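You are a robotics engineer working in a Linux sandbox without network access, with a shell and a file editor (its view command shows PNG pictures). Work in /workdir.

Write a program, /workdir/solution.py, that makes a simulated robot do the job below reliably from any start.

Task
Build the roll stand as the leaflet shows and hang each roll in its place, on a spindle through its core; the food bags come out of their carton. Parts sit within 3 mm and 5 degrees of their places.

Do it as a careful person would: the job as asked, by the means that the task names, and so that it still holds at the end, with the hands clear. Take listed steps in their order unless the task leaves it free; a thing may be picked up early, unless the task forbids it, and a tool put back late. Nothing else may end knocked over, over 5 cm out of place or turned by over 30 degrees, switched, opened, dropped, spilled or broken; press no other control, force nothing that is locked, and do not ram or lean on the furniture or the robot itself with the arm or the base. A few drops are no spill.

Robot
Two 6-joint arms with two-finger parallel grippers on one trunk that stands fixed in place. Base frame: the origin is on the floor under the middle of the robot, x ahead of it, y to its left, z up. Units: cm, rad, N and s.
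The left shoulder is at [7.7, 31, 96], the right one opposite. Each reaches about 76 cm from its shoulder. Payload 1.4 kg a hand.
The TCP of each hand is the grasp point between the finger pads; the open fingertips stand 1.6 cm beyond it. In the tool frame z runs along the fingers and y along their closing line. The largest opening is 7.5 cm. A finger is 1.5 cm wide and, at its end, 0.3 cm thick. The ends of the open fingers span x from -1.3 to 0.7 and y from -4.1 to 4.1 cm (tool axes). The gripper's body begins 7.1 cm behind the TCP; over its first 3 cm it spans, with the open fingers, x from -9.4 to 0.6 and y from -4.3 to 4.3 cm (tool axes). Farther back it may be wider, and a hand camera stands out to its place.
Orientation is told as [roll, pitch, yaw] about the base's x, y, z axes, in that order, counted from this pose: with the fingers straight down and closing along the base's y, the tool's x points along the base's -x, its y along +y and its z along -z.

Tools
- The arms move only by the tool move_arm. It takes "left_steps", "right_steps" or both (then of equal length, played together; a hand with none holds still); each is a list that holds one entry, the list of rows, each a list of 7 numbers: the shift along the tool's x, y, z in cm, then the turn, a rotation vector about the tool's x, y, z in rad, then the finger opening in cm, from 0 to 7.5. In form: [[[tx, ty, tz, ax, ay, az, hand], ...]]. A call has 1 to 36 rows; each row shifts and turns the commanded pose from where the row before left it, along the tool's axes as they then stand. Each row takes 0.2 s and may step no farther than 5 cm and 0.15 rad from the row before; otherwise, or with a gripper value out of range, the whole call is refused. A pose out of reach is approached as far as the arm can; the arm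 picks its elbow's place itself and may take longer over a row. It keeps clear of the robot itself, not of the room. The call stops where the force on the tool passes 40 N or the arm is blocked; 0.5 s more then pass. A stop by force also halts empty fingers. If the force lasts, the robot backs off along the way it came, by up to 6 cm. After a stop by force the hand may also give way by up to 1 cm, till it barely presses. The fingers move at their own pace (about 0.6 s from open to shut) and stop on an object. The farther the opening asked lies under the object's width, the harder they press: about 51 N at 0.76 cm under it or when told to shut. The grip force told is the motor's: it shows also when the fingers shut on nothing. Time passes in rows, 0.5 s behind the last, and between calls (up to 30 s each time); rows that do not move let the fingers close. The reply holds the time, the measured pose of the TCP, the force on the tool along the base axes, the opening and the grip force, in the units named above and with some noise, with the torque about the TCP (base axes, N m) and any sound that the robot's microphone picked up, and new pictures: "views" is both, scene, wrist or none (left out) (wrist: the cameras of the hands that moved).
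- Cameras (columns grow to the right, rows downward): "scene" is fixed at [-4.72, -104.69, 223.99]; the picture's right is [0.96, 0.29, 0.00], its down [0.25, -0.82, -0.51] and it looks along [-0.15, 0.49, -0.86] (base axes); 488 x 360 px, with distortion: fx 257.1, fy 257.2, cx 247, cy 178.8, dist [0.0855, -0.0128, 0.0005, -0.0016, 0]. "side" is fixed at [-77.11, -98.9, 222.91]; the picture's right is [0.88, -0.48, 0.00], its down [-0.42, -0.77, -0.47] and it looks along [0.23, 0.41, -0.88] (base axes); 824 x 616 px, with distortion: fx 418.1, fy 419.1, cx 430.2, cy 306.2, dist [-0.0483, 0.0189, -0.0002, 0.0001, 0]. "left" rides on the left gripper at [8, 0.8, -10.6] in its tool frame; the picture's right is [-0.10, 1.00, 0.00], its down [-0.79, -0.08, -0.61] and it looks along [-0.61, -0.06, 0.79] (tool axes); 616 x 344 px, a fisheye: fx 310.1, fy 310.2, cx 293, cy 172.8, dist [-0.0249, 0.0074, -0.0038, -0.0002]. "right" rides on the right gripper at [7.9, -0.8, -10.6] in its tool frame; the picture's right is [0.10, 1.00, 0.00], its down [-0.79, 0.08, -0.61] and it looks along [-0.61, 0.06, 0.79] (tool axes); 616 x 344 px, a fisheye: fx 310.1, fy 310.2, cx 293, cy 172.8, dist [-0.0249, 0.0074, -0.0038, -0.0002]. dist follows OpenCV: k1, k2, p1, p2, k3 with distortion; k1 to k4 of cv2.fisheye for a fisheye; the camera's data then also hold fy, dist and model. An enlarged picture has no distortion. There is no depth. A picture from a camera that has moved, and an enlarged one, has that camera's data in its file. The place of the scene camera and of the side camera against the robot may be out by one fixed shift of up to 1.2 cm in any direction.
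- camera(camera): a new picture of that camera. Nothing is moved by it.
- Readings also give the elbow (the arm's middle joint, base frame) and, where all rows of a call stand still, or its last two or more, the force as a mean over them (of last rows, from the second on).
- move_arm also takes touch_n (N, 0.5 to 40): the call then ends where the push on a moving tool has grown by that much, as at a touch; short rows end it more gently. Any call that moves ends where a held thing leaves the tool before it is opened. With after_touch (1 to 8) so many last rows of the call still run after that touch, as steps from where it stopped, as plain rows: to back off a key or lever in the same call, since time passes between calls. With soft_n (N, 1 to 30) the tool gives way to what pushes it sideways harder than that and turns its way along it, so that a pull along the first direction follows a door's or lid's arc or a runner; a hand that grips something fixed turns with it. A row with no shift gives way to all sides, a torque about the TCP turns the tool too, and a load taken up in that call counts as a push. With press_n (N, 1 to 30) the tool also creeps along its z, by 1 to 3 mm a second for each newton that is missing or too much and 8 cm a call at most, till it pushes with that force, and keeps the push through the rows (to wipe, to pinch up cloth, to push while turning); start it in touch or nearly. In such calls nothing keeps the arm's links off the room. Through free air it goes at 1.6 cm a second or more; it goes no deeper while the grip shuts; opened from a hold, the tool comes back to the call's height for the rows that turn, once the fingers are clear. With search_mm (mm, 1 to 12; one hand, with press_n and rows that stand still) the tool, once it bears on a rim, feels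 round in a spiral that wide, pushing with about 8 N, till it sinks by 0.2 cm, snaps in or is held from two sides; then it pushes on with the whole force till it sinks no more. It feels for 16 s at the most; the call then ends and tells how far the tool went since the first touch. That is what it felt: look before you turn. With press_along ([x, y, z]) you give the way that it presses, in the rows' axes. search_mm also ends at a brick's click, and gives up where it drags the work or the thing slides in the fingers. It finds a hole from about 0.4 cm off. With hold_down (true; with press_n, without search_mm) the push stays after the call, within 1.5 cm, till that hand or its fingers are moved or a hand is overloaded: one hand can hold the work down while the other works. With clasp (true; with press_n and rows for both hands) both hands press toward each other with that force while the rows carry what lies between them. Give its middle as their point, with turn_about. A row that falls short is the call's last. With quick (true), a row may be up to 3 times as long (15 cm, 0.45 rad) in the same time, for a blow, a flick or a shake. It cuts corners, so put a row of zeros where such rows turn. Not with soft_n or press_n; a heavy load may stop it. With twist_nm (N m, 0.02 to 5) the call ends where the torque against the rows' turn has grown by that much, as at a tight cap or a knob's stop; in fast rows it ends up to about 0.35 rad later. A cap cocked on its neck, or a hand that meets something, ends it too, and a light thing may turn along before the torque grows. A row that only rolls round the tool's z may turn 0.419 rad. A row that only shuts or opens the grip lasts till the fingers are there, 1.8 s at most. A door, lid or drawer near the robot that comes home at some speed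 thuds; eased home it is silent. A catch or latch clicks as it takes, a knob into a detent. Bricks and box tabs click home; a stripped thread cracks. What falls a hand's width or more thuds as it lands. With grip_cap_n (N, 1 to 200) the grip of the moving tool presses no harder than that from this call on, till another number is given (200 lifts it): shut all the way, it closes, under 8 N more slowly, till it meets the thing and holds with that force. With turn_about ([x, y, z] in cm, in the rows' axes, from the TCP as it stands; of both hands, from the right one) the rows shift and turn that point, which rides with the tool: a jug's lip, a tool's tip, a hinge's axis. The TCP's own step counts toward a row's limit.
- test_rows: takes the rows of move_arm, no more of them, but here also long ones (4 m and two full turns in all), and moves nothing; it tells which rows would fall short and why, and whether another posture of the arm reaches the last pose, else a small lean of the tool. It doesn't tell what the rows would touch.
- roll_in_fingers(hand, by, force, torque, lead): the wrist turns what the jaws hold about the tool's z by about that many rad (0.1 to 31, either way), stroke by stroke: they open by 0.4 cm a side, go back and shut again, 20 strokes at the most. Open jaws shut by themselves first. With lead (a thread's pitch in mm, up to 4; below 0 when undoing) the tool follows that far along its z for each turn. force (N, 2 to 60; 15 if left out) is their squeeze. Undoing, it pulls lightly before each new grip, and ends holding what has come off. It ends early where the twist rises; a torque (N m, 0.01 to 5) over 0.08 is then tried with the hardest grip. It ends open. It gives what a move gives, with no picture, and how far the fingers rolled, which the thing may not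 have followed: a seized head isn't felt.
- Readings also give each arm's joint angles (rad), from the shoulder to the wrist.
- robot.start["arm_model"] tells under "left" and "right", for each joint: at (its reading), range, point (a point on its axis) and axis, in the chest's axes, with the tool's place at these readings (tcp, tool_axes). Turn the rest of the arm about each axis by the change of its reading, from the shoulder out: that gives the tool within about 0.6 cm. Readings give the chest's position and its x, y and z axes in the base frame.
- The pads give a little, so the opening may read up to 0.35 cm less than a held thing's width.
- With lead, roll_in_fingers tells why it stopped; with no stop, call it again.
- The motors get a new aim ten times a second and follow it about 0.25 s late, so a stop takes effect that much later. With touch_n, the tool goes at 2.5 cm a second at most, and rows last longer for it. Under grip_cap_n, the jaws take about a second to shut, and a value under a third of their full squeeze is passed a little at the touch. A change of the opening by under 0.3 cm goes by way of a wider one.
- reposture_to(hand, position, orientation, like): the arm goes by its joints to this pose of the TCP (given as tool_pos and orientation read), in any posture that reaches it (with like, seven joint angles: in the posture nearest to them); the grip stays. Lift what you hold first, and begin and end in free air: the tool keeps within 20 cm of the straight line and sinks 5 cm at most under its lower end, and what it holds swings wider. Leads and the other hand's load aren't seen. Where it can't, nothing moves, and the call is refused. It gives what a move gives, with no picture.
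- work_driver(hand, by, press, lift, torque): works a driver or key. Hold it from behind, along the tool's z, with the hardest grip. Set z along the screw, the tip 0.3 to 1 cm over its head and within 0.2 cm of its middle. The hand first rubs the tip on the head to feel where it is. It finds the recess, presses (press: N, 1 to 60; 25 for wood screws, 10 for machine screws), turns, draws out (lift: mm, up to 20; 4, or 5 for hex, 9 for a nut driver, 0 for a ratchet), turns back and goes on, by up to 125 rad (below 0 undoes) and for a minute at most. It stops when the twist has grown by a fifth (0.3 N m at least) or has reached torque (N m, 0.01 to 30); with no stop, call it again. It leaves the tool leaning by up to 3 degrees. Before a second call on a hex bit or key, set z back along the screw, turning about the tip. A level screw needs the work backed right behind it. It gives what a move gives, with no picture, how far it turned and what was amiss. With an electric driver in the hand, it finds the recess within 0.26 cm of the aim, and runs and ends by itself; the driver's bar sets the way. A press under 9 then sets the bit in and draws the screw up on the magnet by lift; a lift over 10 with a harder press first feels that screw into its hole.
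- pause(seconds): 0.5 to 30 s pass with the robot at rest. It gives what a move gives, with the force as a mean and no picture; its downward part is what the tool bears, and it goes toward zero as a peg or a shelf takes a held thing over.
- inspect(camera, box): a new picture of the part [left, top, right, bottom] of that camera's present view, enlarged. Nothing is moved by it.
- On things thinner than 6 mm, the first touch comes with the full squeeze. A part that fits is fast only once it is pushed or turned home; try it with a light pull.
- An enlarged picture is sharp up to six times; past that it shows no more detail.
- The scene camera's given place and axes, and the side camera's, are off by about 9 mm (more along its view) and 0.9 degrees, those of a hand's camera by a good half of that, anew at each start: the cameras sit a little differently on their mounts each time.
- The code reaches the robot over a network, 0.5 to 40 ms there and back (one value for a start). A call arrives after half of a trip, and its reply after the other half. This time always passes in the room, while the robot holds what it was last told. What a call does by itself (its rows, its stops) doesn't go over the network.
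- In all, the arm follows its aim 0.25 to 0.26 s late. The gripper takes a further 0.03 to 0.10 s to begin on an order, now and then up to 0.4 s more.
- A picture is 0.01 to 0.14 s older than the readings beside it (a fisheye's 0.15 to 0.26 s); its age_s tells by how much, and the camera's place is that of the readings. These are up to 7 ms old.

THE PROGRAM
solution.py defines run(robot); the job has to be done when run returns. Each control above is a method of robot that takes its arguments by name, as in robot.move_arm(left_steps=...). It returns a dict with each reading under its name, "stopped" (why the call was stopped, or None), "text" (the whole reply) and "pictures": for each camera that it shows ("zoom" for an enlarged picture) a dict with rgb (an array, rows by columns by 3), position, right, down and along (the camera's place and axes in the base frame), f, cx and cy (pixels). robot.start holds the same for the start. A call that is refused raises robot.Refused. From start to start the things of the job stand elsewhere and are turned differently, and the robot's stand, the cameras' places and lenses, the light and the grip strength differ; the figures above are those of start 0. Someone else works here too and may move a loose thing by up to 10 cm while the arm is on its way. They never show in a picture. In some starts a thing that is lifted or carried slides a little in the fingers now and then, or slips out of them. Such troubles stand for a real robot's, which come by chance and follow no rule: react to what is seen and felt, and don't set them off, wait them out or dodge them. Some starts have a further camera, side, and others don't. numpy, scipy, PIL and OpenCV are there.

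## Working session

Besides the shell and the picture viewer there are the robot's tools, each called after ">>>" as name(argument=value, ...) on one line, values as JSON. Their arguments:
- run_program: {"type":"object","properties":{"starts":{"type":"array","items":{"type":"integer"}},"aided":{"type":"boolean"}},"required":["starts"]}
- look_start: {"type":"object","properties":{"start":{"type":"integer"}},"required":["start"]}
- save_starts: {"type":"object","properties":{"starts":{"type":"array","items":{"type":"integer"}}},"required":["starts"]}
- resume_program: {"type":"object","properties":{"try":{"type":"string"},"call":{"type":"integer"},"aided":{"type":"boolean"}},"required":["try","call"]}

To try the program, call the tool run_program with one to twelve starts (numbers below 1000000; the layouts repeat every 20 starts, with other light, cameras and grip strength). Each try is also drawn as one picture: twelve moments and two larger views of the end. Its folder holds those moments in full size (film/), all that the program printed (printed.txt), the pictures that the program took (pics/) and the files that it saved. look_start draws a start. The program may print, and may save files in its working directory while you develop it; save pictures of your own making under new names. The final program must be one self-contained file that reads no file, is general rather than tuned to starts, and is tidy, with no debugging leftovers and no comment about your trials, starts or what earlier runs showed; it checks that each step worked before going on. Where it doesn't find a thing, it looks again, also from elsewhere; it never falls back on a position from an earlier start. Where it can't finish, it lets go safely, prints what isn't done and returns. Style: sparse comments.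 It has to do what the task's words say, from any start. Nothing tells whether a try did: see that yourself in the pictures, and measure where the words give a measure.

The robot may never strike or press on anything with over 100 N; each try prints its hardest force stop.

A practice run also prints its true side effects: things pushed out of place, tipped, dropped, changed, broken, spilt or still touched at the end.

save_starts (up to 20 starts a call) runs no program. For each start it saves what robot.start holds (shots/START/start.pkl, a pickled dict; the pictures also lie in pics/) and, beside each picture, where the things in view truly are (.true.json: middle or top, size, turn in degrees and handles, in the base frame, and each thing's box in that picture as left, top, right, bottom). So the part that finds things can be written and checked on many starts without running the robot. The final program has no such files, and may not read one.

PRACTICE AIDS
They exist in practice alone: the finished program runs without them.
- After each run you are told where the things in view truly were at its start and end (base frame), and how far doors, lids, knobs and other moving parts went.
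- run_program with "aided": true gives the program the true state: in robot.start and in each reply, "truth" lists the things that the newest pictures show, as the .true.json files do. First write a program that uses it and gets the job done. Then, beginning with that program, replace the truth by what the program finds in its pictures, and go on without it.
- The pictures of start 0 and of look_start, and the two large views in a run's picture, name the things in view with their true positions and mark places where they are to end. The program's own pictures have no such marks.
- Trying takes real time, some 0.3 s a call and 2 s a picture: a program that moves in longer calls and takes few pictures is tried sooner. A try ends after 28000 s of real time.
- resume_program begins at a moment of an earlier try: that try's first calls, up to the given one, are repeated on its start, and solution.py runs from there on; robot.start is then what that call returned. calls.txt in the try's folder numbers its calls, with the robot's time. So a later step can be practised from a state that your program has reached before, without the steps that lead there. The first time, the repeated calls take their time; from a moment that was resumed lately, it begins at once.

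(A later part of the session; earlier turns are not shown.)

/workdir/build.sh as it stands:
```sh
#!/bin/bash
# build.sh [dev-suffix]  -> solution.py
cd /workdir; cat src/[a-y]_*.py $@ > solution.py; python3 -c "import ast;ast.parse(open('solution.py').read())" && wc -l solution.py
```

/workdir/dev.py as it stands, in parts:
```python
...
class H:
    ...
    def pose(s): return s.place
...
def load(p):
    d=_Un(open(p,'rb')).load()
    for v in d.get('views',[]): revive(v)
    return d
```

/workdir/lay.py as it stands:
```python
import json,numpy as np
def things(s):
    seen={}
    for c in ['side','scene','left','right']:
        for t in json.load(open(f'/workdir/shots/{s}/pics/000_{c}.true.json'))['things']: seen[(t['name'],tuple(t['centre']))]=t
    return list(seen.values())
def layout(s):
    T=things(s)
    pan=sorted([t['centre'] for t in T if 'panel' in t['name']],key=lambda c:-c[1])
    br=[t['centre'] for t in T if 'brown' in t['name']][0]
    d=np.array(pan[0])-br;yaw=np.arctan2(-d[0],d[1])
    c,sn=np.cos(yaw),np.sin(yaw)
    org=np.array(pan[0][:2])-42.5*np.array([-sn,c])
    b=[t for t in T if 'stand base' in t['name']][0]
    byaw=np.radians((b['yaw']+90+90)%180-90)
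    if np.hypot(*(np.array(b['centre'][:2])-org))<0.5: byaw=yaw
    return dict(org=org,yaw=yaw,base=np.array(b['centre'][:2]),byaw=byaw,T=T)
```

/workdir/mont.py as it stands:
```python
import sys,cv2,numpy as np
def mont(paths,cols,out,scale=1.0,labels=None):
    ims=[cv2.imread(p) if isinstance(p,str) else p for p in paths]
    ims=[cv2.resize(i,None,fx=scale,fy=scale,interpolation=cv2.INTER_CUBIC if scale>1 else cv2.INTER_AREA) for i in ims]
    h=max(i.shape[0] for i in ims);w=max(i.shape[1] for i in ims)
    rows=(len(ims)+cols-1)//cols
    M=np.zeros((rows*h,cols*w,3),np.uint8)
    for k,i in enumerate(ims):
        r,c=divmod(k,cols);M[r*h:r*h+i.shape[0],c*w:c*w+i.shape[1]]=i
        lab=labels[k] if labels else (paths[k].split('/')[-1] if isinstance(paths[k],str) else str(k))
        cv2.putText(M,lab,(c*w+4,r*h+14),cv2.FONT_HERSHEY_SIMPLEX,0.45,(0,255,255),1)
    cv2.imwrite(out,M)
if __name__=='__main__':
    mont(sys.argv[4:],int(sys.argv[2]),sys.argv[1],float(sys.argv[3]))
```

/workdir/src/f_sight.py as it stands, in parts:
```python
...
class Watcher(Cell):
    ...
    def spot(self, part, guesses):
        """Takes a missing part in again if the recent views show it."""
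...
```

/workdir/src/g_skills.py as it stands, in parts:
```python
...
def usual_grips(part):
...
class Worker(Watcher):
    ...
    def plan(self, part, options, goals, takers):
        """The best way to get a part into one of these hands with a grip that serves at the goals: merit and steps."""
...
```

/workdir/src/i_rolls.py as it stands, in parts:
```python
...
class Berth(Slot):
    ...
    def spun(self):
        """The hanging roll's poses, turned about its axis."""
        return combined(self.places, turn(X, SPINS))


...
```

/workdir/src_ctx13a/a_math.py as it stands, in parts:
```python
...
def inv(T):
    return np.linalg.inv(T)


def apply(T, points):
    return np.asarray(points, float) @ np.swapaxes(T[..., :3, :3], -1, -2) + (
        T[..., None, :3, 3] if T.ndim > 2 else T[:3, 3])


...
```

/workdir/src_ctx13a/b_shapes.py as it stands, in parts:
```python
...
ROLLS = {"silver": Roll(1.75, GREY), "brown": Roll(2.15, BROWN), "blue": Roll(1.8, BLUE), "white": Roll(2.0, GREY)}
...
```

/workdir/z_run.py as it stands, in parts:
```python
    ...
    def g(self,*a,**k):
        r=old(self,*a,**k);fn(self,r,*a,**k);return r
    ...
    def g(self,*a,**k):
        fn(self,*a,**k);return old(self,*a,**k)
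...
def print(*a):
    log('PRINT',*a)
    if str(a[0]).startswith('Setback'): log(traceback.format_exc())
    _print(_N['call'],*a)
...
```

```bash
cd /workdir && sed -n 150,180p src/h_job.py; cat src/j_run.py; sed -n 305,332p src/i_rolls.py; cat z_drop.py
```

```text
        for push in (0.5, 1.2):
            t = np.linspace(0, 1, 25)
            z = np.interp(t, (0, 0.7), (seat.entry - 0.6, -push))
            way = seat.tilted(z, z, 0, *[0.15 * np.sin(4 * np.pi * t)] * 2)
            self.slide(hand, *self.carrying(hand, self.base.pose @ place @ way), pace=0.3, free=False)
            if height() < 0.35:
                return True
        return False

    def pick(self, parts, options, goals, takers):
        """The merit and the plan for the best of these like parts, and that part. A fallen one may be in the way."""
        fallen, ways = [part for part in parts if part.home is not None and not self.slot_of(part)], []
        for part in self.held_first(sorted(parts, key=lambda part: bool(self.slot_of(part)) - (part in fallen))):
            ways.append((*self.plan(part, options, goals, takers), part))
            if part in fallen and ways[-1][1]:
                return ways[-1]
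            if ways[-1][0] > (1.2 if goals else 2):
                break
        return best_of(ways)

    def fill(self, seat, relay=None):
        """Fills a seat. If no hand gets a part there, the part goes to the relay seat first, for the other hand."""
        parts = [part for part in self.named(seat.name) if self.slot_of(part) in (None, relay)]
        if not parts:
            raise Trouble(f"the {seat.label} is missing")
        merit, steps, part = self.pick(parts, usual_grips(parts[0]), [self.base.pose @ seat.places], self.hands)
        if relay and not relay.parts and merit < 0.5:
            return self.fill(relay)
        self.insert(self.fetch(part, steps), seat)


# ---------------------------------------------------------------- the whole job

def strayed(part):
    """Whether a part that has been picked up stands away from where it stood at first."""
    return part.home is not None and (abs(offset(part.home, part.place))[[0, 1, 5]] > (2.5, 2.5, 0.3)).any()


class Job(Hanger):
    """Does one step after another, and picks up the thread after a setback."""

    def survey(self):
        """The left hand finds the racks and the base; these then give the right hand its bearings."""
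        self.find_board()
        for region in LEFT_SIDE + [MIDDLE]:
            self.scan(region, [self.left])
        absent = [part for part in self.things if not self.in_rack(part)]
        self.things = [part for part in self.things if part not in absent]
        base, carton, *rolls = laid_out(self.board)
        white = Part("white", ROLLS["white"], IN_CARTON, carton)
        white.doubt = SEEN
        self.missing = [base, carton, *rolls, white, *absent]
        self.spot(base, [base.place])
        self.park(self.left)
        self.recent.append(self.take_bearings(self.right, False))
        self.place_trunk()
        for region in RIGHT_SIDE * 2:
            self.scan(region, [self.right])
        self.base, self.carton = base, carton
        self.nest(base)
        self.retrieve()

    def in_rack(self, part):
        place, merit = part.place, self.try_place(part, self.recent, 2 * SEEN)
        part.place, part.doubt = place, None
        return merit > 0.55

    def guesses(self, part):
        """Places in the board's axes at which a missing part may well be."""
        poses = [part.pose]
        if part.name == "white" and self.carton in self.things:
            poses += list(self.carton.pose @ IN_CARTON @ shift((0, -2.5, -5, -7.5, 2.5, 5)))
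        if part.shape is SPINDLE:
            for roll in self.loose_rolls():
                if np.linalg.norm(roll.pose[:3, 3] - part.pose[:3, 3]) < 20:
                    poses += list(unspun(roll.pose) @ shift(np.arange(-15, 16, 3), 0, -CORE_PLAY))
        if isinstance(part.shape, Rod) and all(seat.parts for seat in self.grooves):
            poses += [self.base.pose @ raised(berth.places[0], CORE_PLAY * (part.shape is SPINDLE))
                      for berth in self.berths if not berth.parts]
        slides = (0, -3, 3, -6, 6) if part.shape in (PANEL, RAIL, SPINDLE) else (0,)
        resting = [place @ shift(x) for x in slides for place in rests(part)]
        return [inv(self.board.pose) @ pose for pose in poses] + resting

    def loose_rolls(self):
        return [roll for name in ROLLS for roll in self.named(name) if not self.slot_of(roll)]

    def nest(self, part):
        """Notes what a part that has been found lies in, and which way round the base is to be built on."""
        if self.in_carton(part):
            self.stow(part)
        if part is self.base and len(self.family(part)) == 1 and not -0.75 * np.pi < heading(part.pose) <= 0.25 * np.pi:
            part.place = part.place @ turn(Z, np.pi)
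        for seat in [seat for seat in self.grooves + self.notches if seat.name == part.name and not seat.parts]:
            for place in seat.places[apart(self.base.pose @ seat.places, part.pose, 11) < 0.6]:
                part.holder, part.place, part.doubt, seat.parts = self.base, place, None, {part: place}
        for roll in self.loose_rolls() * (part.shape is SPINDLE):
            ends = apply(inv(roll.pose) @ part.pose, [(-ROLL_HALF, 0, 0), (ROLL_HALF, 0, 0)])
            if np.linalg.norm(ends[:, 1:], axis=1).max() < CORE_R and abs(ends[:, 0]).min() < 1.3 * ROLL_HALF:
                self.rest(part, roll)

    def retrieve(self):
        """Looks for all that is missing. What is not found stays missing."""
        for part in list(self.missing):
            if part in self.missing and self.find(part, self.guesses(part)):
                self.nest(part)

    def step(self):
        """Does the next thing that is to be done; tells whether there was one."""
        if self.base not in self.things:
            raise Trouble("the base is missing")
        slot = next((slot for slot in self.slots if not slot.parts), None)
        if slot in self.berths:
            self.load(slot)
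        elif slot in self.notches:
            self.fill(slot)
        elif slot and any(later.parts for later in self.notches):
            raise Trouble(f"the {slot.label} is out of place under the rails")
        elif slot:
            self.fill(slot, self.grooves[1] if slot is self.grooves[0] else None)
        elif strayed(self.carton):
            self.move_carton(self.carton.home)
        else:
            for slot in self.slots[::-1]:
                self.audit(slot, self.hands, 1.3)
            return False
        return True

    def recover(self, setbacks):
        """Finds out how things stand. After every second setback in a row, rolls and spindles are taken up afresh."""
        for hand in self.hands:
            self.relax(hand)
            if hand.held and self.in_carton(hand.held):
                roll = hand.held
                self.let_go(hand, self.carton)
                self.stow(roll)
            self.rise(hand, 1.5)
        for hand in self.hands * (setbacks == 3):
            self.scan(MIDDLE, [hand])
        for hand, part in [(hand, hand.held) for hand in self.hands if hand.held]:
            seen = self.seek(self.other(hand), part)
            for thing in self.contents(part):
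                if seen and not self.seek(self.other(hand), thing):
                    self.forget(thing)
            if not seen or part is self.carton or (setbacks % 2 == 0 and isinstance(part.shape, Rod)):
                self.put_back(hand)
            if not seen:
                self.forget(part)
        if self.base in self.things and not self.seek(min(self.hands, key=lambda hand: bool(hand.held)), self.base):
            self.forget(self.base)
        self.retrieve()

    def work(self):
        setbacks = 0
        for _ in range(45):
            try:
                if self.base is None:
                    self.survey()
                elif setbacks:
                    self.recover(setbacks)
                if not self.step():
                    return True
                setbacks = 0
            except Exception as trouble:
                print(f"Setback: {trouble}.")
                setbacks += 1
                if setbacks > 7:
                    break
        return False

    def withdraw(self):
        """Sets down what is still held, and takes the hands clear of the work."""
        for hand in self.hands * 3:
            try:
                if hand.held:
                    self.put_back(hand)
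                self.park(hand)
            except Exception as trouble:
                print(f"Setback: {trouble}.")


def run(robot):
    job = Job(robot)
    done = job.work()
    job.withdraw()
    undone = [slot.label for slot in job.slots if not slot.parts] or ["putting the carton back and the last check"]
    print("The stand is built and the rolls hang." if done else f"Not done: {', '.join(undone)}.")
            self.stow(roll)
        raise Trouble("the food bags cannot be reached in their carton")

    def load(self, berth):
        """Brings a roll and a spindle together and hangs them."""
        if not self.named(berth.name):
            raise Trouble(f"the {berth.label} is missing")
        (roll,), goals = self.named(berth.name), [self.base.pose @ berth.spun()]
        if self.right.held is roll and not self.serves(self.right, goals):
            self.put_back(self.right)
        if self.packed(roll):
            self.unpack(roll, goals)
        errands = [(roll, self.plan(roll, usual_grips(roll), goals, [self.right])[1])]
        if not self.contents(roll):
            free = [part for part in self.named("spindle") if part.holder.name not in ROLLS and not self.slot_of(part)]
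            if not free:
                raise Trouble("a spindle is missing")
            _, steps, spindle = self.pick(free, SPINDLE_GRIPS, [], [self.left])
            errands.append((spindle, steps))
        for part, steps in sorted(errands, key=lambda errand: -9 if errand[1] is None else -len(errand[1])):
            self.fetch(part, steps)
        if not self.contents(roll):
            self.thread(roll, self.left.held)
        spindle, = self.contents(roll)
        self.forward(roll)
        if self.rest(spindle, roll) > 0.9:
            self.centre(roll, spindle)
        self.hang(self.right, berth)
# test harness: lets parts fall in mid-carry, to exercise the recovery
import random
_RND=random.SystemRandom();_DROP=dict(left=dict(DROP_COUNT),n=0,done=0)
_call=Job.call
def _c(s,control,**k):
    for h in s.hands:
        rows=k.get(h.name+'_steps',[[]])[0]
        kind=h.held and ('roll' if h.held.name in ROLLS else h.held.name)
        if _DROP['left'].get(kind) and len(rows)>5 and s.other(h).held is not h.held:
            for i,r in enumerate(rows[:-4]):
                if np.linalg.norm(r[:3])>0.6 and r[6]<h.girth and _RND.random()<1/DROP_ROWS[kind]:
                    _DROP['left'][kind]-=1;_DROP['done']+=1;log('DROP',h.held.name,h.name,i,len(rows));_print(_N['call'],'DROP',h.held.name,'loaded'*bool(s.contents(h.held)))
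                    for r in rows[i:i+3]: r[6]=min(7.5,h.girth+1.2)
                    break
    return _call(s,control,**k)
Job.call=_c
class _End(BaseException): pass
_st=Job.step
def _s(s):
    if _DROP['done'] and sum(bool(x.parts) for x in s.slots)>=STOP_AT: raise _End('recovered')
    return _st(s)
Job.step=_s
_rc=Job.recover
def _rr(s,n):
    if n>MAX_SETBACKS: raise _End('gave up')
    return _rc(s,n)
Job.recover=_rr
_run2=run
def run(robot):
    try: _run2(robot)
    except _End as e: _print(e,_N['call'])
```

```bash
cd /workdir && cat src/f_search.py; sed -n 1,66p src/f_sight.py; sed -n 285,433p src/f_sight.py
```

```text
# ---------------------------------------------------------------- searching

CELL, SKY = 0.3, 3000.0
TABLE_X, TABLE_Y = np.arange(-32, 44, CELL), np.arange(-66, 61, CELL)


def ground(x, y):
    """The height of the board or the table, in the board's axes."""
    return np.where((x > BOARD.low[0]) & (abs(y) < BOARD.high[1]), 0, TABLE_Z - BOARD_Z)


def deceptive(places):
    """The leaflet, and the strip of table before the board, can look like a roll; little would stay lying on them."""
    x, y = places[..., 0, 3], places[..., 1, 3]
    return (x < BOARD.low[0]) | ((x > LEAFLET.low[0] + 1) & (y > LEAFLET.low[1]) & (y < LEAFLET.high[1]))


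def traces(view, parts, colours):
    """At half size: the edges that the parts do not explain, as doubled angles; these colours; the parts' distance."""
    rgb = cv2.resize(view.rgb, None, fx=0.5, fy=0.5, interpolation=cv2.INTER_AREA)
    rays = view.rays(view.grid(2))
    depth, which, _, normal = cast(view.pose, rays.reshape(-1, 3), parts + view.blockers)
    surface = np.float32(2 * which + normal @ (0.2, 0.35, 0.5)).reshape(rgb.shape[:2])
    known = cv2.morphologyEx(surface, cv2.MORPH_GRADIENT, np.ones((3, 3))) > 0.18
    a, b = np.gradient(np.log(rgb + 20), axis=(1, 0))
    edges = np.stack([(a * a - b * b).sum(-1), 2 * (a * b).sum(-1)], -1)
    edges *= ((1 - 0.8 * known) / ((a * a + b * b).sum(-1) + 0.004))[..., None]
    depth = np.minimum(depth, 999).reshape(surface.shape) * view.shows(rays)
    return np.float32(np.dstack([cv2.GaussianBlur(edges, (0, 0), 0.8), view.akin[::2, ::2, colours].max(-1), depth]))


class Search:
    """Lays a bar of a shape's size on the known things all over the table, and asks the views about each place."""

    STATIONS = np.array([-1.15, -1, -0.85, -0.5, -0.17, 0.17, 0.5, 0.85, 1, 1.15])
    LINES = np.array([(-1, -0.7), (-1, 0), (0, 0), (1, 0), (1, 0.7)])

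    def __init__(self, shape, views, parts, board):
        self.shape, self.board = shape, board
        self.views = [(view, traces(view, parts, shape.colours)) for view in views]
        rays = unit(np.column_stack(grid(TABLE_X, TABLE_Y, -SKY)))
        depth = cast(raised(board, SKY), rays, [part for part in parts if part.name not in ("trunk", "wall")])[0]
        self.heights = np.maximum(SKY + rays[:, 2] * depth, -9).reshape(len(TABLE_X), -1)

    def resting(self, spots, size, relief):
        """The bar's poses at these x, y and yaw: it lies on the highest support to each side of its middle."""
        x, y, yaw = spots.T[..., None]
        arms, rows = np.linspace(0.02, 1, 20) * size[0], np.arange(len(spots))
        x, y = x - TABLE_X[0], y - TABLE_Y[0]
        back, fore = (sample(relief, np.stack([y + s * np.sin(yaw), x + s * np.cos(yaw)], -1) / CELL)
                      for s in (-arms, arms))
        i = back.argmax(1)
        for _ in range(3):
            j = ((fore - back[rows, i, None]) / (arms + arms[i, None])).argmax(1)
            slopes = (fore[rows, j, None] - back) / (arms[j, None] + arms)
            i = slopes.argmin(1)
        slope = slopes[rows, i]
        return flat_pose(*spots.T[:2], back[rows, i] + slope * arms[i], spots[:, 2]) @ turn(Y, -np.arctan(slope))

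    def score(self, places, size, taper):
        total = np.tile(np.float32([0, 0.004, 0.01]), (len(places), len(self.LINES), len(self.STATIONS), 1))
        for view, maps in self.views:
            poses = np.float32(inv(view.pose) @ self.board @ places)
            k = np.flatnonzero(view.shows(poses[:, :3, 3], -40))
            x, y, z, middle = poses[k, :3].transpose(2, 0, 1)
            across = unit(np.cross(x, middle))
            corner = sum(np.sign((across * v).sum(1, keepdims=True)) * half * v for v, half in zip((y, z), size[1:]))
            side = size[1] * across if isinstance(self.shape, Rod) else corner
            terms = np.broadcast_arrays(1, size[0] * self.STATIONS, self.LINES[:, :1] * (1 + taper * self.STATIONS),
                                        self.LINES[:, 1:])
            points = np.float32(np.stack(terms, -1) @ np.stack([middle, x, side, across], 1)[:, None])
            uv, far = np.float32(view.pixels(points)), np.linalg.norm(points, axis=-1)
            ex, ey, colour, depth = np.moveaxis(sample(maps, uv / 2 - 0.25), -1, 0)
            u, v = np.moveaxis(unit(np.gradient(uv, axis=2)), -1, 0)
            weight = (depth > far - 1.2) * (35 / np.maximum(far, 25)) ** 3
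            lengthwise = ex * (v * v - u * u) - 2 * ey * u * v
            total[k] += weight[..., None] * np.stack([lengthwise, colour, np.ones_like(u)], -1)
        edge, colour = np.moveaxis(total[..., :2] / total[..., 2:], -1, 0)
        sides, ends = edge[:, [1, 3], 2:-2].mean(2).min(1), -edge[:, 2, [1, -2]].mean(1)
        inside = colour[:, 2, 2:-2].mean(1)
        outside = 0.75 * colour[:, [0, 4], 2:-2].mean((1, 2)) + 0.25 * colour[:, 2, [0, -1]].mean(1)
        unlikely = 0.015 * places[:, 2, 3] + 0.3 * deceptive(places)
        return inside * (1.5 * sides + 0.5 * ends + inside - outside) - unlikely

    def likely(self, stances, count):
        """The places, in the board's axes, that match the views best, for stances that take up the same room."""
        size, frame = (self.shape.high - self.shape.low) / 2, along((self.shape.high + self.shape.low) / 2)
        taper = (panel_top(size[0]) / panel_top(0) - 1) * (self.shape is PANEL and stances[0, 2, 2] < 0.9)
        if taper:
            size[2] = panel_top(0) / 2
            frame = shift(z=size[2]) @ turn(Y, -taper * size[2] / size[0])
        size = abs(stances[0, :3, :3]) @ size
        steps = np.arange(-int(size[2] / CELL), int(size[2] / CELL) + 1) * CELL
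        ball = size[2] ** 2 - steps[:, None] ** 2 - steps ** 2
        relief = np.float32(grey_dilation(self.heights, footprint=ball >= 0, structure=np.sqrt(abs(ball))))
        spots = RANDOM.uniform((-21, -62, 0), (26, 59, 2 * np.pi if taper else np.pi), (120000, 3))
        for keep, step in ((500, 1.0), (250, 0.6), (250, 0.3), (2000, 0.0)):
            scores = np.concatenate([self.score(self.resting(some, size, relief), size, taper)
                                     for some in np.array_split(spots, len(spots) // 2000)])
            order = np.argsort(-scores)
            cells = (spots[order] / (3, 3, 0.15)).round()
            spots = spots[order[np.sort(np.unique(cells, axis=0, return_index=True)[1])]][:keep]
            if step:
                ahead, aside, yaw = (RANDOM.normal(0, step * width, (len(spots), 24)) for width in (2, 0.3, 0.03))
                c, s = np.cos(spots[:, 2:]), np.sin(spots[:, 2:])
                moves = np.stack([ahead * c - aside * s, ahead * s + aside * c, yaw], -1)
                spots = np.vstack([spots, (spots[:, None] + moves).reshape(-1, 3)])
        places, best = self.resting(spots, size, relief), []
        while len(places) and len(best) < count:
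            best.append(places[0])
            near = inv(places[0]) @ places
            places = places[(abs(near[:, 0, 3]) > 6) | (abs(near[:, 1, 3]) > 1.2) | (abs(near[:, 0, 0]) < 0.98)]
        flips = turn(Z, [0, np.pi][:1 + (self.shape in (CARTON, PANEL, BASE) and not taper)])
        return combined(np.array(best), combined(flips, stances)) @ inv(frame)


# ---------------------------------------------------------------- finding

# How unsure a part's pose is: when it has just been seen, when it may have been nudged, and when it has been found.
SEEN = spread(0.06, 0.06, 0.02, 0.05, 0.05, 0.2)
NUDGED = spread(0.35, 0.3, 0.06, 0.2, 0.2, 1.2)
FOUND = spread(0.9, 0.5, 0.06, 0.2, 0.2, 2.0)
ROLLING = spread(0, 0, 0.1, 0, 0.5, 0)
DROPPED = spread(0, 0, 0.5, 8.0, 2.5, 0)
ASTRAY = spread(0.9, 0.9, 0.9, 1.5, 1.5, 1.5)
GRIPPED = spread(0.3, 0.08, 0.3, 0.8, 2.0, 0.7)
# Parts of the table to look at, as ranges of x and y in the board's axes.
RIGHT_SIDE = [(-20, 16, -42, -14), (-20, 14, -58, -34)]
MIDDLE = (-17, 17, -17, 17)
LEFT_SIDE = [(-17, 17, 14, 44), (-17, 20, 38, 57)]
REGIONS = RIGHT_SIDE + [MIDDLE] + LEFT_SIDE + [(12, 36, 0, 44)]
# Degrees about its length at which a flat part may stand, lie or lean.
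STANCES = {"panel": ([0], [90, -90], [45, -45]), "rail": ([0, 180], [90, -90], [55, -55, 125, -125])}
CONTAINERS = {"white": ["carton"], "spindle": list(ROLLS)}


def racked(board):
    """The parts that the board's racks hold."""
    places = [("panel", PANEL, RACK_PANELS, 0.3), ("rail", RAIL, RACK_RAILS, 0.8),
              ("spindle", SPINDLE, RACK_SPINDLES, 1.8)]
    return [Part(name, shape, shift(0, y, z), board) for name, shape, ys, z in places for y in ys]


def laid_out(board):
    """The loose things at the places that the board has for them."""
    rolls = [Part(name, shape, shift(0, CRADLES[name], shape.radius), board) for name, shape in ROLLS.items()]
    return [Part("base", BASE, shift(), board), Part("carton", CARTON, shift(0.3, CRADLES["white"]), board)] + rolls[:3]


def rests(part):
    """The places in the board's racks and cradles for a part of this kind."""
    if part.name in ROLLS:
        return shift(0, list(CRADLES.values())[:3], part.shape.radius)
    return np.array([other.place for other in racked(None) + laid_out(None) if other.name == part.name])


def lying(part, cov):
    """A covariance in level axes, told in the axes of a part that may lie on its side."""
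    return carried(cov, inv(unspun(part.pose)) @ part.pose)


def unsure(part):
    """How far a part may be from where it was last seen, if it has crept a little."""
    crept = carried(GRIPPED, part.place) if isinstance(part.holder, Hand) else lying(part, NUDGED)
    return crept if part.doubt is None else crept + part.doubt


def loosened(part, cov):
    """A round part has no turn about its axis to find, but may lie a little higher or lower."""
    if not isinstance(part.shape, Rod):
        return cov
    return (cov + ROLLING) * np.outer([1, 1, 1, 0, 1, 1], [1, 1, 1, 0, 1, 1])


def spine(part):
    """Points along a part's middle line."""
    return apply(part.pose, (part.shape.low + part.shape.high) / 2 + np.linspace(-9, 9, 37)[:, None] * X)[None]


def likeness(part, views, parts):
    def take_bearings(self, hand, first):
        """Calibrates a camera and ties its hand to the board. The first hand also fixes the board's place."""
        self.jaws(hand, 6.0)
        tried, calibrated = [], False
        for _ in range(5):
            strips = [self.patch(-17, 14, *ys) for ys in ((-46, -36), (-20, 20), (20, 36), (36, 46))]
            self.watch(hand, strips, span=(36, 48), margin=7.0, steep=0.7, unlike=tried)
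            view, = self.shoot(hand, balance=True)
            calibrated = calibrated or self.calibrate(hand, view)
            tried.append(view.pose)
            board, eye, _ = self.sight_board(view, self.board.pose, (6, 6, 0.12))
            self.board.place = board if first else self.board.place
            hand.place = self.board.pose @ inv(board) @ eye @ inv(hand.camera.place)
            share, place = self.locate(hand, view)
            if calibrated and share > 0.72:
                back = along(first * (eye - place @ hand.camera.place)[:3, 3] * (1, 1, 0))
                self.board.place = back @ self.board.place
                hand.restart(back @ place)
                self.look([hand], views=[view])
                return view.frozen(self.limbs(*self.hands))
            hand.place = hand.pose_at(hand.q)
        raise Trouble(f"the {hand.name} camera does not find the board")

    def candidates(self, part, views):
        """Likely places with their doubts, which are wider for a part that lies on other things."""
        search = Search(part.shape, views, self.still(), self.board.pose)
        for angles in STANCES.get(part.name, [[0]]):
            for place in search.likely(turn(X, np.radians(angles)), 5 if part.name in STANCES else 15):
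                low = apply(place, part.shape.skin)[:, 2].min() < ground(*place[:2, 3]) + 0.2
                yield place, FOUND + DROPPED * (not low or abs(place[2, :3]).max() < 0.99995)

    def family(self, part):
        """A part and what is fixed in it."""
        return [part] + [thing for thing in self.things + self.missing if thing.holder is part and thing.doubt is None]

    def try_place(self, part, views, doubt):
        """Fits a part to frozen views, and tells how well it shows there, up to about 1."""
        family, worth = self.family(part), {}
        others = [other for other in self.still() if other not in family]
        for view in views:
            p = apply(inv(view.pose) @ part.pose, part.shape.skin[::3])
            shown = view.shows(p) & in_sight(view.pose, p, others + view.blockers)
            worth[view] = (shown / np.linalg.norm(p, axis=1)).mean()
        views = [view for view in sorted(views, key=worth.get)[-3:] if worth[view] > 0.3 * max(worth.values())]
        if not views:
            return 0.0
        doubts = {part: loosened(part, doubt), **{view.camera: spread(*[0.05] * 3, *[0.1] * 3) for view in views}}
        fit = Fit(views, others + family, family, doubts)
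        for view in views:
            fit.undo(view.camera)
        (count, share), (ends, end_share) = (fit.support(family, across=a, clear=0.2) for a in (False, True))
        part.doubt = fit.doubt(part) + 4 * SEEN
        merit = 0.7 * share * min(1, count / 30) + 0.3 * end_share * min(1, ends / 8)
        return merit * (0.5 + 0.5 * likeness(part, views, others + family[1:]))

    def plausible(self, part):
        """Whether a part rests on something, and does not run through another thing."""
        skin = apply(part.pose, part.shape.skin)[None]
        solid = [thing for thing in self.things if thing.name not in CONTAINERS.get(part.name, ())]
        twin = any(np.linalg.norm((inv(other.pose) @ part.pose)[1:3, 3]) < 0.8 for other in self.named(part.name))
        pierced = part.name in STANCES and any(clearance(spine(rod), [part])[0] < 0 for rod in self.named("spindle"))
        return (not twin and not pierced and clearance(skin, solid)[0] > -0.45 and clearance(spine(part), solid)[0] > 0
                and clearance(skin, self.fixtures + self.things)[0] < 0.8)

    def detect(self, part, views, guesses):
        """Looks for a missing part in these views, first at the guessed places. Tells whether it is there.

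        One view can only bear out a guess, and a faint likeness counts only when much of the table has been seen.
        """
        least = np.interp(len(views), (2, 8), (0.8, 0.6))
        holder, tries = part.holder, [(least, part.place, part.doubt)]
        part.holder = self.board
        for group in [[(place, FOUND) for place in guesses], self.candidates(part, views)][:len(views)]:
            for part.place, doubt in group:
                merit = self.try_place(part, views, lying(part, doubt)) * (1 - 0.35 * deceptive(part.place))
                tries.append((merit * self.plausible(part), part.place, part.doubt))
                if tries[-1][0] > 0.9:
                    break
            if best_of(tries)[0] > 0.8:
                break
        merit, part.place, part.doubt = best_of(tries)
        part.holder = self.board if merit > least else holder
        return merit > least

    def relocate(self, part, views, bias):
        """Searches these views for a part that has pivoted in the fingers or has slid along itself."""
        views = [view.frozen([limb for limb in self.limbs(*self.hands) if not limb.rides(part)]) for view in views]
        searches = [grid(0, np.arange(-10, 10.1, 2))]
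        if part.holder in self.hands:
            searches.insert(0, grid(np.radians(np.arange(-63, 64, 7)), 0))
        for pivots, slides in searches:
            start, doubt, tries = part.place, 5 * unsure(part), [(0.45, part.place, part.doubt)]
            for pivot, slide in zip(pivots, slides):
                part.place = turn(Y, pivot) @ start @ shift(slide)
                merit = self.try_place(part, views, doubt) + bias * (pivot == slide == 0)
                tries.append((merit, part.place, part.doubt))
            _, part.place, part.doubt = best_of(tries)

    def scan(self, region, hands=None):
        """Adds a view of this part of the table to the recent ones. A hand that has gone astray is found again."""
        patch = self.patch(*region)
        hand = min(hands or self.hands, key=lambda h: np.linalg.norm(patch.mean(0) - h.shoulder()) + 25 * bool(h.held))
        if not hand.held:
            self.jaws(hand, OPEN)
        self.make_room(hand, (along(patch.mean(0) + 15 * Z) @ FINGERS_DOWN)[None])
        self.watch(hand, [patch], span=(28, 44), margin=5.0, steep=0.85, unlike=[view.pose for view in self.recent])
        fit = self.look([hand])
        count, share = fit.support([part for part in fit.wanted if not part.rides(hand)])
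        if count > 100 and share < 0.68:
            better, place = self.locate(hand, fit.views[0])
            if better > share + 0.15:
                hand.restart(place)
                fit = self.look([hand], views=fit.views)
        if fit.good:
            self.recent = self.recent[-11:] + [fit.views[0].frozen(self.limbs(*self.hands))]
        elif count > 20 and share < 0.35 and region != MIDDLE:
            self.scan(MIDDLE, [hand])

    def spot(self, part, guesses):
        """Takes a missing part in again if the recent views show it."""
        if not (self.recent and self.detect(part, self.recent, guesses)):
            return False
        family = self.family(part)
        self.things += family
        self.missing = [thing for thing in self.missing if thing not in family]
        return True

    def find(self, part, guesses):
        """Looks for a missing part in the recent views, then from place after place, outward from the first guess."""
        x, y = np.clip(guesses[0][:2, 3], (-6, -48), (12, 44))
        regions = sorted(REGIONS, key=lambda region: abs(np.mean(region[2:]) - y))
        for region in [(x - 16, x + 16, y - 13, y + 13)] * 2 + regions + regions[:3]:
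            if self.spot(part, guesses):
                return True
            self.scan(region)
        return self.spot(part, guesses)

    def find_board(self):
        guess = flat_pose(47, 0, BOARD_Z, 0)
        sights = [self.sight_board(view, guess, (22, 28, 0.25)) for view in self.shoot(*self.hands)]
        self.board.place = max(sights, key=lambda sight: sight[2])[0]
        self.things, self.missing = racked(self.board), []
        self.recent = [self.take_bearings(self.left, True)]

    def place_trunk(self):
        """The room's axes are tied to the board; this puts the robot's body where the shoulders are in them."""
        left, right = self.left.shoulder(), self.right.shoulder()
        middle = (left + right - self.left.chain.points[0] - self.right.chain.points[0]) / 2
        self.trunk.place = flat_pose(*middle[:2], 0, np.arctan2(right[0] - left[0], left[1] - right[1]))
```

```bash
cd /workdir && grep -n "self.plan(\|self.pick(\|plan_passing(" src/*.py; sed -n 232,306p src/i_rolls.py; ls runs/032_start232 | tr '\n' ' ' | head -c 1500; cat t_det2.py
```

```text
src/g_skills.py:336:    def plan_passing(self, first, part, picks, takes, and_back):
src/g_skills.py:366:                ways += [self.plan_passing(self.other(hand), part, picks, takes[hand], False) for hand in takers]
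src/g_skills.py:369:                        ways.append(self.plan_passing(hand, part, picks, takes[hand], True))
src/h_job.py:163:            ways.append((*self.plan(part, options, goals, takers), part))
src/h_job.py:175:        merit, steps, part = self.pick(parts, usual_grips(parts[0]), [self.base.pose @ seat.places], self.hands)
src/i_rolls.py:317:        errands = [(roll, self.plan(roll, usual_grips(roll), goals, [self.right])[1])]
src/i_rolls.py:322:            _, steps, spindle = self.pick(free, SPINDLE_GRIPS, [], [self.left])
    def stow(self, roll):
        x = apply(inv(self.carton.pose), roll.pose[:3, 3])[0]
        roll.holder, roll.place = self.carton, shift(x, *IN_CARTON[1:3, 3])

    def strokes(self, roll, goals):
        """The merit and the grip of each stroke that draws the roll out: by its end at first, then near its middle."""
        if self.way_out(self.carton.pose[None])[0] < 0.4:
            return [NO_WAY]
        here, half_out, drawn = (self.carton.pose @ place[None] for place in (roll.place, HALF_OUT, DRAWN))
        if roll.place[0, 3] < HALF_OUT[0, 3] + 0.6:
            return [self.choose(self.right, roll, draw_grips(roll.place, SECOND_XS), [here, drawn, *goals])]
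        return [self.choose(self.right, roll, draw_grips(roll.place, (-9, -8.5)), [here, half_out]),
                self.choose(self.right, roll, draw_grips(HALF_OUT, SECOND_XS), [half_out, drawn, *goals])]

    def way_out(self, poses):
        """With the carton at each of these poses, how far the roll stays from other things as it comes out."""
        skin = apply(np.array([DRAWN, raised(DRAWN, 4)]), ROLLS["white"].skin).reshape(-1, 3)
        return clearance(apply(poses, skin), self.obstacles(self.carton), far=1.5)

    def carton_place(self, roll, goals):
        """A free place near by at which the roll can be drawn out."""
        carton = self.carton
        x, y, yaw = RANDOM.uniform((-6, -42, -0.8), (9, -24, 2.0), (4000, 3)).T
        here, places = carton.place, flat_pose(x, y, 0, yaw)
        skins = apply(self.board.pose @ places, carton.shape.skin)
        places = places[clearance(skins, self.obstacles(carton), far=1.0) > 0.9]
        places = places[self.way_out(self.board.pose @ places) > 0.8]
        feet = apply(places, box(CARTON.low[0], CARTON.high[0], -2.7, 2.7, 0, 0))
        places = places[(ground(feet[..., 0] - 0.5, feet[..., 1] - 0.5) == 0).all(1)]
        drawn, ways = self.board.pose @ places @ DRAWN, [NO_WAY]
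        ease = self.ease(self.right, roll, drawn[:, None], draw_grips(HALF_OUT, [-5.5])[0][::3]).max(1)
        toil = 0.02 * apart(here, places, 10) + 0.1 * self.overhang(drawn)
        for k in np.argsort(toil - 1.2 * ease)[:60:3]:
            place = places[k]
            carton.place = place
            merit = min(merit for merit, _ in self.strokes(roll, goals))
            carton.place = here
            ways.append((min(merit, self.carton_grip(place)[0]) - toil[k], place))
        return best_of(ways)[1]

    def carton_grip(self, place):
        stages = [self.carton.pose[None], (self.board.pose @ place)[None]]
        return self.choose(self.right, self.carton, usual_grips(self.carton), stages)

    def move_carton(self, place):
        merit, grasp = NO_WAY if place is None else self.carton_grip(place)
        if np.isinf(merit):
            raise Trouble("the carton cannot be moved")
        self.take(self.right, self.carton, grasp)
        self.lift(self.right)
        self.put_down(self.right, place[None])

    def unpack(self, roll, goals):
        """Draws the roll out of its carton, which is first set where there is room for that."""
        hand, carton = self.right, self.carton
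        if min(merit for merit, _ in self.strokes(roll, goals)) < 0.5:
            self.move_carton(self.carton_place(roll, goals))
        for _ in range(3):
            (merit, grasp), *more = self.strokes(roll, goals)
            if np.isinf(merit):
                break
            self.take(hand, roll, grasp)
            start, end = hand.pose, carton.pose @ (raised(HALF_OUT, 0.15) @ shift(-0.2) if more else DRAWN)
            self.watch(self.left, ends_of(carton), span=(26, 45), avoid=hand.ghost(self.carrying(hand, end)))
            self.slide(hand, raised(start, 0.15), self.carrying(hand, end), pace=0.8)
            if not self.recheck(self.hands, {carton: FOUND}) or apart(roll.pose, end, 5) > 1.5:
                self.slide(hand, raised(start, 0.15), pace=0.8)
                self.let_go(hand, carton)
                self.forget(carton)
                raise Trouble("the food bags do not come out of their carton")
            if not more:
                return self.lift(hand)
            self.let_go(hand, carton)
            self.stow(roll)
        raise Trouble("the food bags cannot be reached in their carton")
calls.txt det038blue.pkl det038brown.pkl det038carton.pkl det038silver.pkl det038white.pkl det116rail.pkl det119rail.pkl det122rail.pkl det125rail.pkl det128rail.pkl det146rail.pkl det149rail.pkl det152rail.pkl det155rail.pkl det158rail.pkl det161rail.pkl det164rail.pkl det167rail.pkl det170rail.pkl det173rail.pkl det176rail.pkl det223rail.pkl det226rail.pkl det229rail.pkl det234rail.pkl det237rail.pkl det240rail.pkl det243rail.pkl det246rail.pkl det249rail.pkl det252rail.pkl det268rail.pkl det271rail.pkl det274rail.pkl det277rail.pkl det280rail.pkl det283rail.pkl det295rail.pkl det298rail.pkl det301rail.pkl det304rail.pkl det307rail.pkl det311rail.pkl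 det314rail.pkl det317rail.pkl det320rail.pkl det323rail.pkl det326rail.pkl det329rail.pkl det332rail.pkl det335rail.pkl film film.png fit001.jpg fit002.jpg fit003.jpg fit004.jpg fit005.jpg fit006.jpg fit007.jpg fit008.jpg fit009.jpg fit010.jpg fit011.jpg fit012.jpg fit013.jpg fit014.jpg fit015.jpg fit016.jpg fit017.jpg fit018.jpg fit019.jpg fit020.jpg fit021.jpg fit022.jpg fit023.jpg fit024.jpg fit025.jpg fit026.jpg fit027.jpg fit028.jpg fit029.jpg fit030.jpg fit031.jpg fit032.jpg fit033.jpg fit034.jpg fit035.jpg fit036.jpg fit037.jpg fit038.jpg fit039.jpg fit040.jpg fit041.jpg fit042.jpg fit043.jpg fit044.jpg fit045.jpg fit046.jpg fit047.jpg fit048.jpg fit049.jpg fit050.jpg fit051.jpg fit052.jpg fit053.jpg fit054.jpg fit055.jpg fit056.jpg fit057.jpg fit058.jpg fit059.jpg fit060.jpg fit061.jpg fit062.jpg fit063.jpg fit064.jpg ffrom dev import *
import sys
KEY=dict(panel='panel',rail='rail',spindle='spindle',silver='silver',brown='brown',blue='blue',white='white')
for f in sys.argv[1:]:
    d=load(f);c=d['cell'];part=d['part'];views=d['views'];t=time.time()
    ok=c.detect(part,views,d['guesses']);B=d['truth']['board']
    mid=apply(part.place,(part.shape.low+part.shape.high)/2)
    T=[(apply(inv(B),t['centre']),t['tilt']) for t in d['truth']['now'] if KEY[part.name] in t['name'] and (t['tilt']>10)]
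    print(f[5:],len(views),ok,mid.round(1),'tilt',round(np.degrees(np.arccos(part.place[2,2]))),'true',[(v.round(1).tolist(),a) for v,a in T],f'{time.time()-t:.0f}s',flush=True)
```

```bash
cd /workdir && cat > t_fp2.py <<'E'
from dev import *
import sys
for f in sys.argv[1:]:
    d=load(f);c=d['cell'];part=d['part'];views=d['views'];t=time.time();c.recent=views
    ok=c.spot(part,d['guesses']);B=d['truth']['board']
    mid=apply(part.place,(part.shape.low+part.shape.high)/2)
    T=[(apply(inv(B),t['centre']),t['tilt']) for t in d['truth']['now'] if part.name in t['name'] and (t['tilt']>10 or part.name in ROLLS)]
    print(f[5:],len(views),ok,mid.round(1),'tilt',round(np.degrees(np.arccos(part.place[2,2]))),'true',[(v.round(1).tolist(),a) for v,a in T],f'{time.time()-t:.0f}s',flush=True)
    if not ok: continue
    slot=next(s for s in c.slots if not s.parts)
    for le in (0.3,0.13,0.05):
        c.least_ease=le;t=time.time()
        if part.name in ROLLS: m,steps=c.plan(part,usual_grips(part),[c.base.pose@slot.spun()],[c.right])
        else: m,steps=c.plan(part,usual_grips(part),[c.base.pose@slot.places],c.hands)
        print('  ',le,slot.label,round(m,2),[(h.name,g[:3,3].round(1).tolist(),round(g[2,1],1)) for h,g,_ in steps or []],round(time.time()-t,1),flush=True)
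        if steps: break
E
./build.sh z_dev.py z_run.py; for s in 237 239 243 236; do ls runs/032_start$s | grep "det1\|det2\|det3" | tr '\n' ' '; echo; done; (python3 t_fp2.py runs/032_start232/det128rail.pkl runs/032_start232/det176rail.pkl > a.out &) ; sleep 100; cat a.out
```

```text
2915 solution.py
det102rail.pkl det105rail.pkl det108rail.pkl det111rail.pkl det114rail.pkl det162rail.pkl det165rail.pkl det168rail.pkl det171rail.pkl det174rail.pkl det186rail.pkl det189rail.pkl det192rail.pkl det195rail.pkl det198rail.pkl det201rail.pkl det226rail.pkl det229rail.pkl det232rail.pkl det250rail.pkl det253rail.pkl det256rail.pkl det259rail.pkl det263rail.pkl det266rail.pkl det269rail.pkl 
det142rail.pkl det145rail.pkl det148rail.pkl det169rail.pkl det172rail.pkl det175rail.pkl det178rail.pkl det181rail.pkl det184rail.pkl det187rail.pkl det190rail.pkl det193rail.pkl det215rail.pkl det218rail.pkl det221rail.pkl det243rail.pkl 
det109rail.pkl det112rail.pkl det159rail.pkl det164rail.pkl det176rail.pkl det183rail.pkl 
det153rail.pkl det156rail.pkl det164rail.pkl det167rail.pkl det170rail.pkl det173rail.pkl det241silver.pkl det244silver.pkl det247silver.pkl det250silver.pkl det253silver.pkl det256silver.pkl det264silver.pkl det267silver.pkl det270silver.pkl det273silver.pkl det276silver.pkl det279silver.pkl det282silver.pkl det282spindle.pkl det304silver.pkl det307silver.pkl det310silver.pkl det313silver.pkl det316silver.pkl det332silver.pkl det335silver.pkl det338silver.pkl det341silver.pkl det344silver.pkl det347silver.pkl det350silver.pkl det353silver.pkl 
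032_start232/det128rail.pkl 5 True [ 0.6 28.4  3.4] tilt 13 true [([-4.7, 14.4, 1.2], 57)] 20s
   0.3 rear rail -0.41 [('left', [-4.5, 0.0, 2.1], np.float64(0.0)), ('right', [0.6, 0.2, 1.6], np.float64(-1.0))] 1.1
032_start232/det176rail.pkl 11 True [-4.8 14.4  1.3] tilt 57 true [([-4.7, 14.4, 1.2], 57)] 28s
   0.3 rear rail -inf [] 16.4
   0.13 rear rail -1.21 [('left', [-12.0, 0.0, 3.8], np.float64(0.0)), ('right', [0.6, 0.2, 1.6], np.float64(-1.0))] 12.5
```

```bash
cd /workdir && (python3 t_fp2.py runs/032_start237/det114rail.pkl runs/032_start237/det201rail.pkl runs/032_start239/det193rail.pkl > a.out &) ; python3 t_fp2.py runs/032_start243/det112rail.pkl runs/032_start243/det183rail.pkl runs/032_start236/det256silver.pkl runs/032_start236/det282silver.pkl; sleep 20; cat a.out
```

```text
032_start243/det112rail.pkl 2 True [ 4.  16.9  2.9] tilt 120 true [([3.3, 17.1, 2.7], 78)] 10s
   0.3 rear rail -1.1 [('left', [7.5, 0.0, 0.0], np.float64(-0.0)), ('right', [-4.5, 0.0, 2.1], np.float64(0.0)), ('left', [-0.6, -0.2, 1.6], np.float64(1.0))] 24.2
032_start243/det183rail.pkl 1 True [ 3.2 17.2  2.7] tilt 77 true [([3.3, 17.1, 2.7], 78)] 0s
   0.3 front rail 0.67 [('left', [9.0, 1.2, 1.6], np.float64(1.0)), ('right', [1.5, 0.0, 2.1], np.float64(0.0))] 16.0
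032_start236/det256silver.pkl 6 False [ -1.2 -17.5  17.4] tilt 26 true [([17.2, -25.6, 1.8], 175)] 10s
032_start236/det282silver.pkl 7 True [ 17.  -25.6   1.8] tilt 0 true [([17.2, -25.6, 1.8], 175)] 11s
   0.3 silver roll -0.08 [('right', [-8.9, 0.3, 1.2], np.float64(-0.2)), ('left', [8.0, -0.0, 0.3], np.float64(0.0)), ('right', [-5.0, 0.0, 0.3], np.float64(0.0))] 30.3
032_start237/det114rail.pkl 5 True [-7.3 14.4  1.4] tilt 124 true [([-7.3, 14.4, 1.2], 124)] 18s
   0.3 rear rail -0.62 [('left', [12.0, 1.2, 1.6], np.float64(1.0)), ('right', [-0.6, -0.2, 1.6], np.float64(-1.0))] 16.0
032_start237/det201rail.pkl 6 True [-7.3 14.5  1.2] tilt 123 true [([-7.3, 14.4, 1.2], 123)] 18s
   0.3 front rail 0.89 [('right', [10.5, 0.0, 0.0], np.float64(-0.0)), ('left', [1.5, -0.0, 2.1], np.float64(0.0))] 16.4
032_start239/det193rail.pkl 9 True [-1.6 14.5  1.4] tilt 55 true [([-1.5, 14.6, 1.3], 50)] 31s
```

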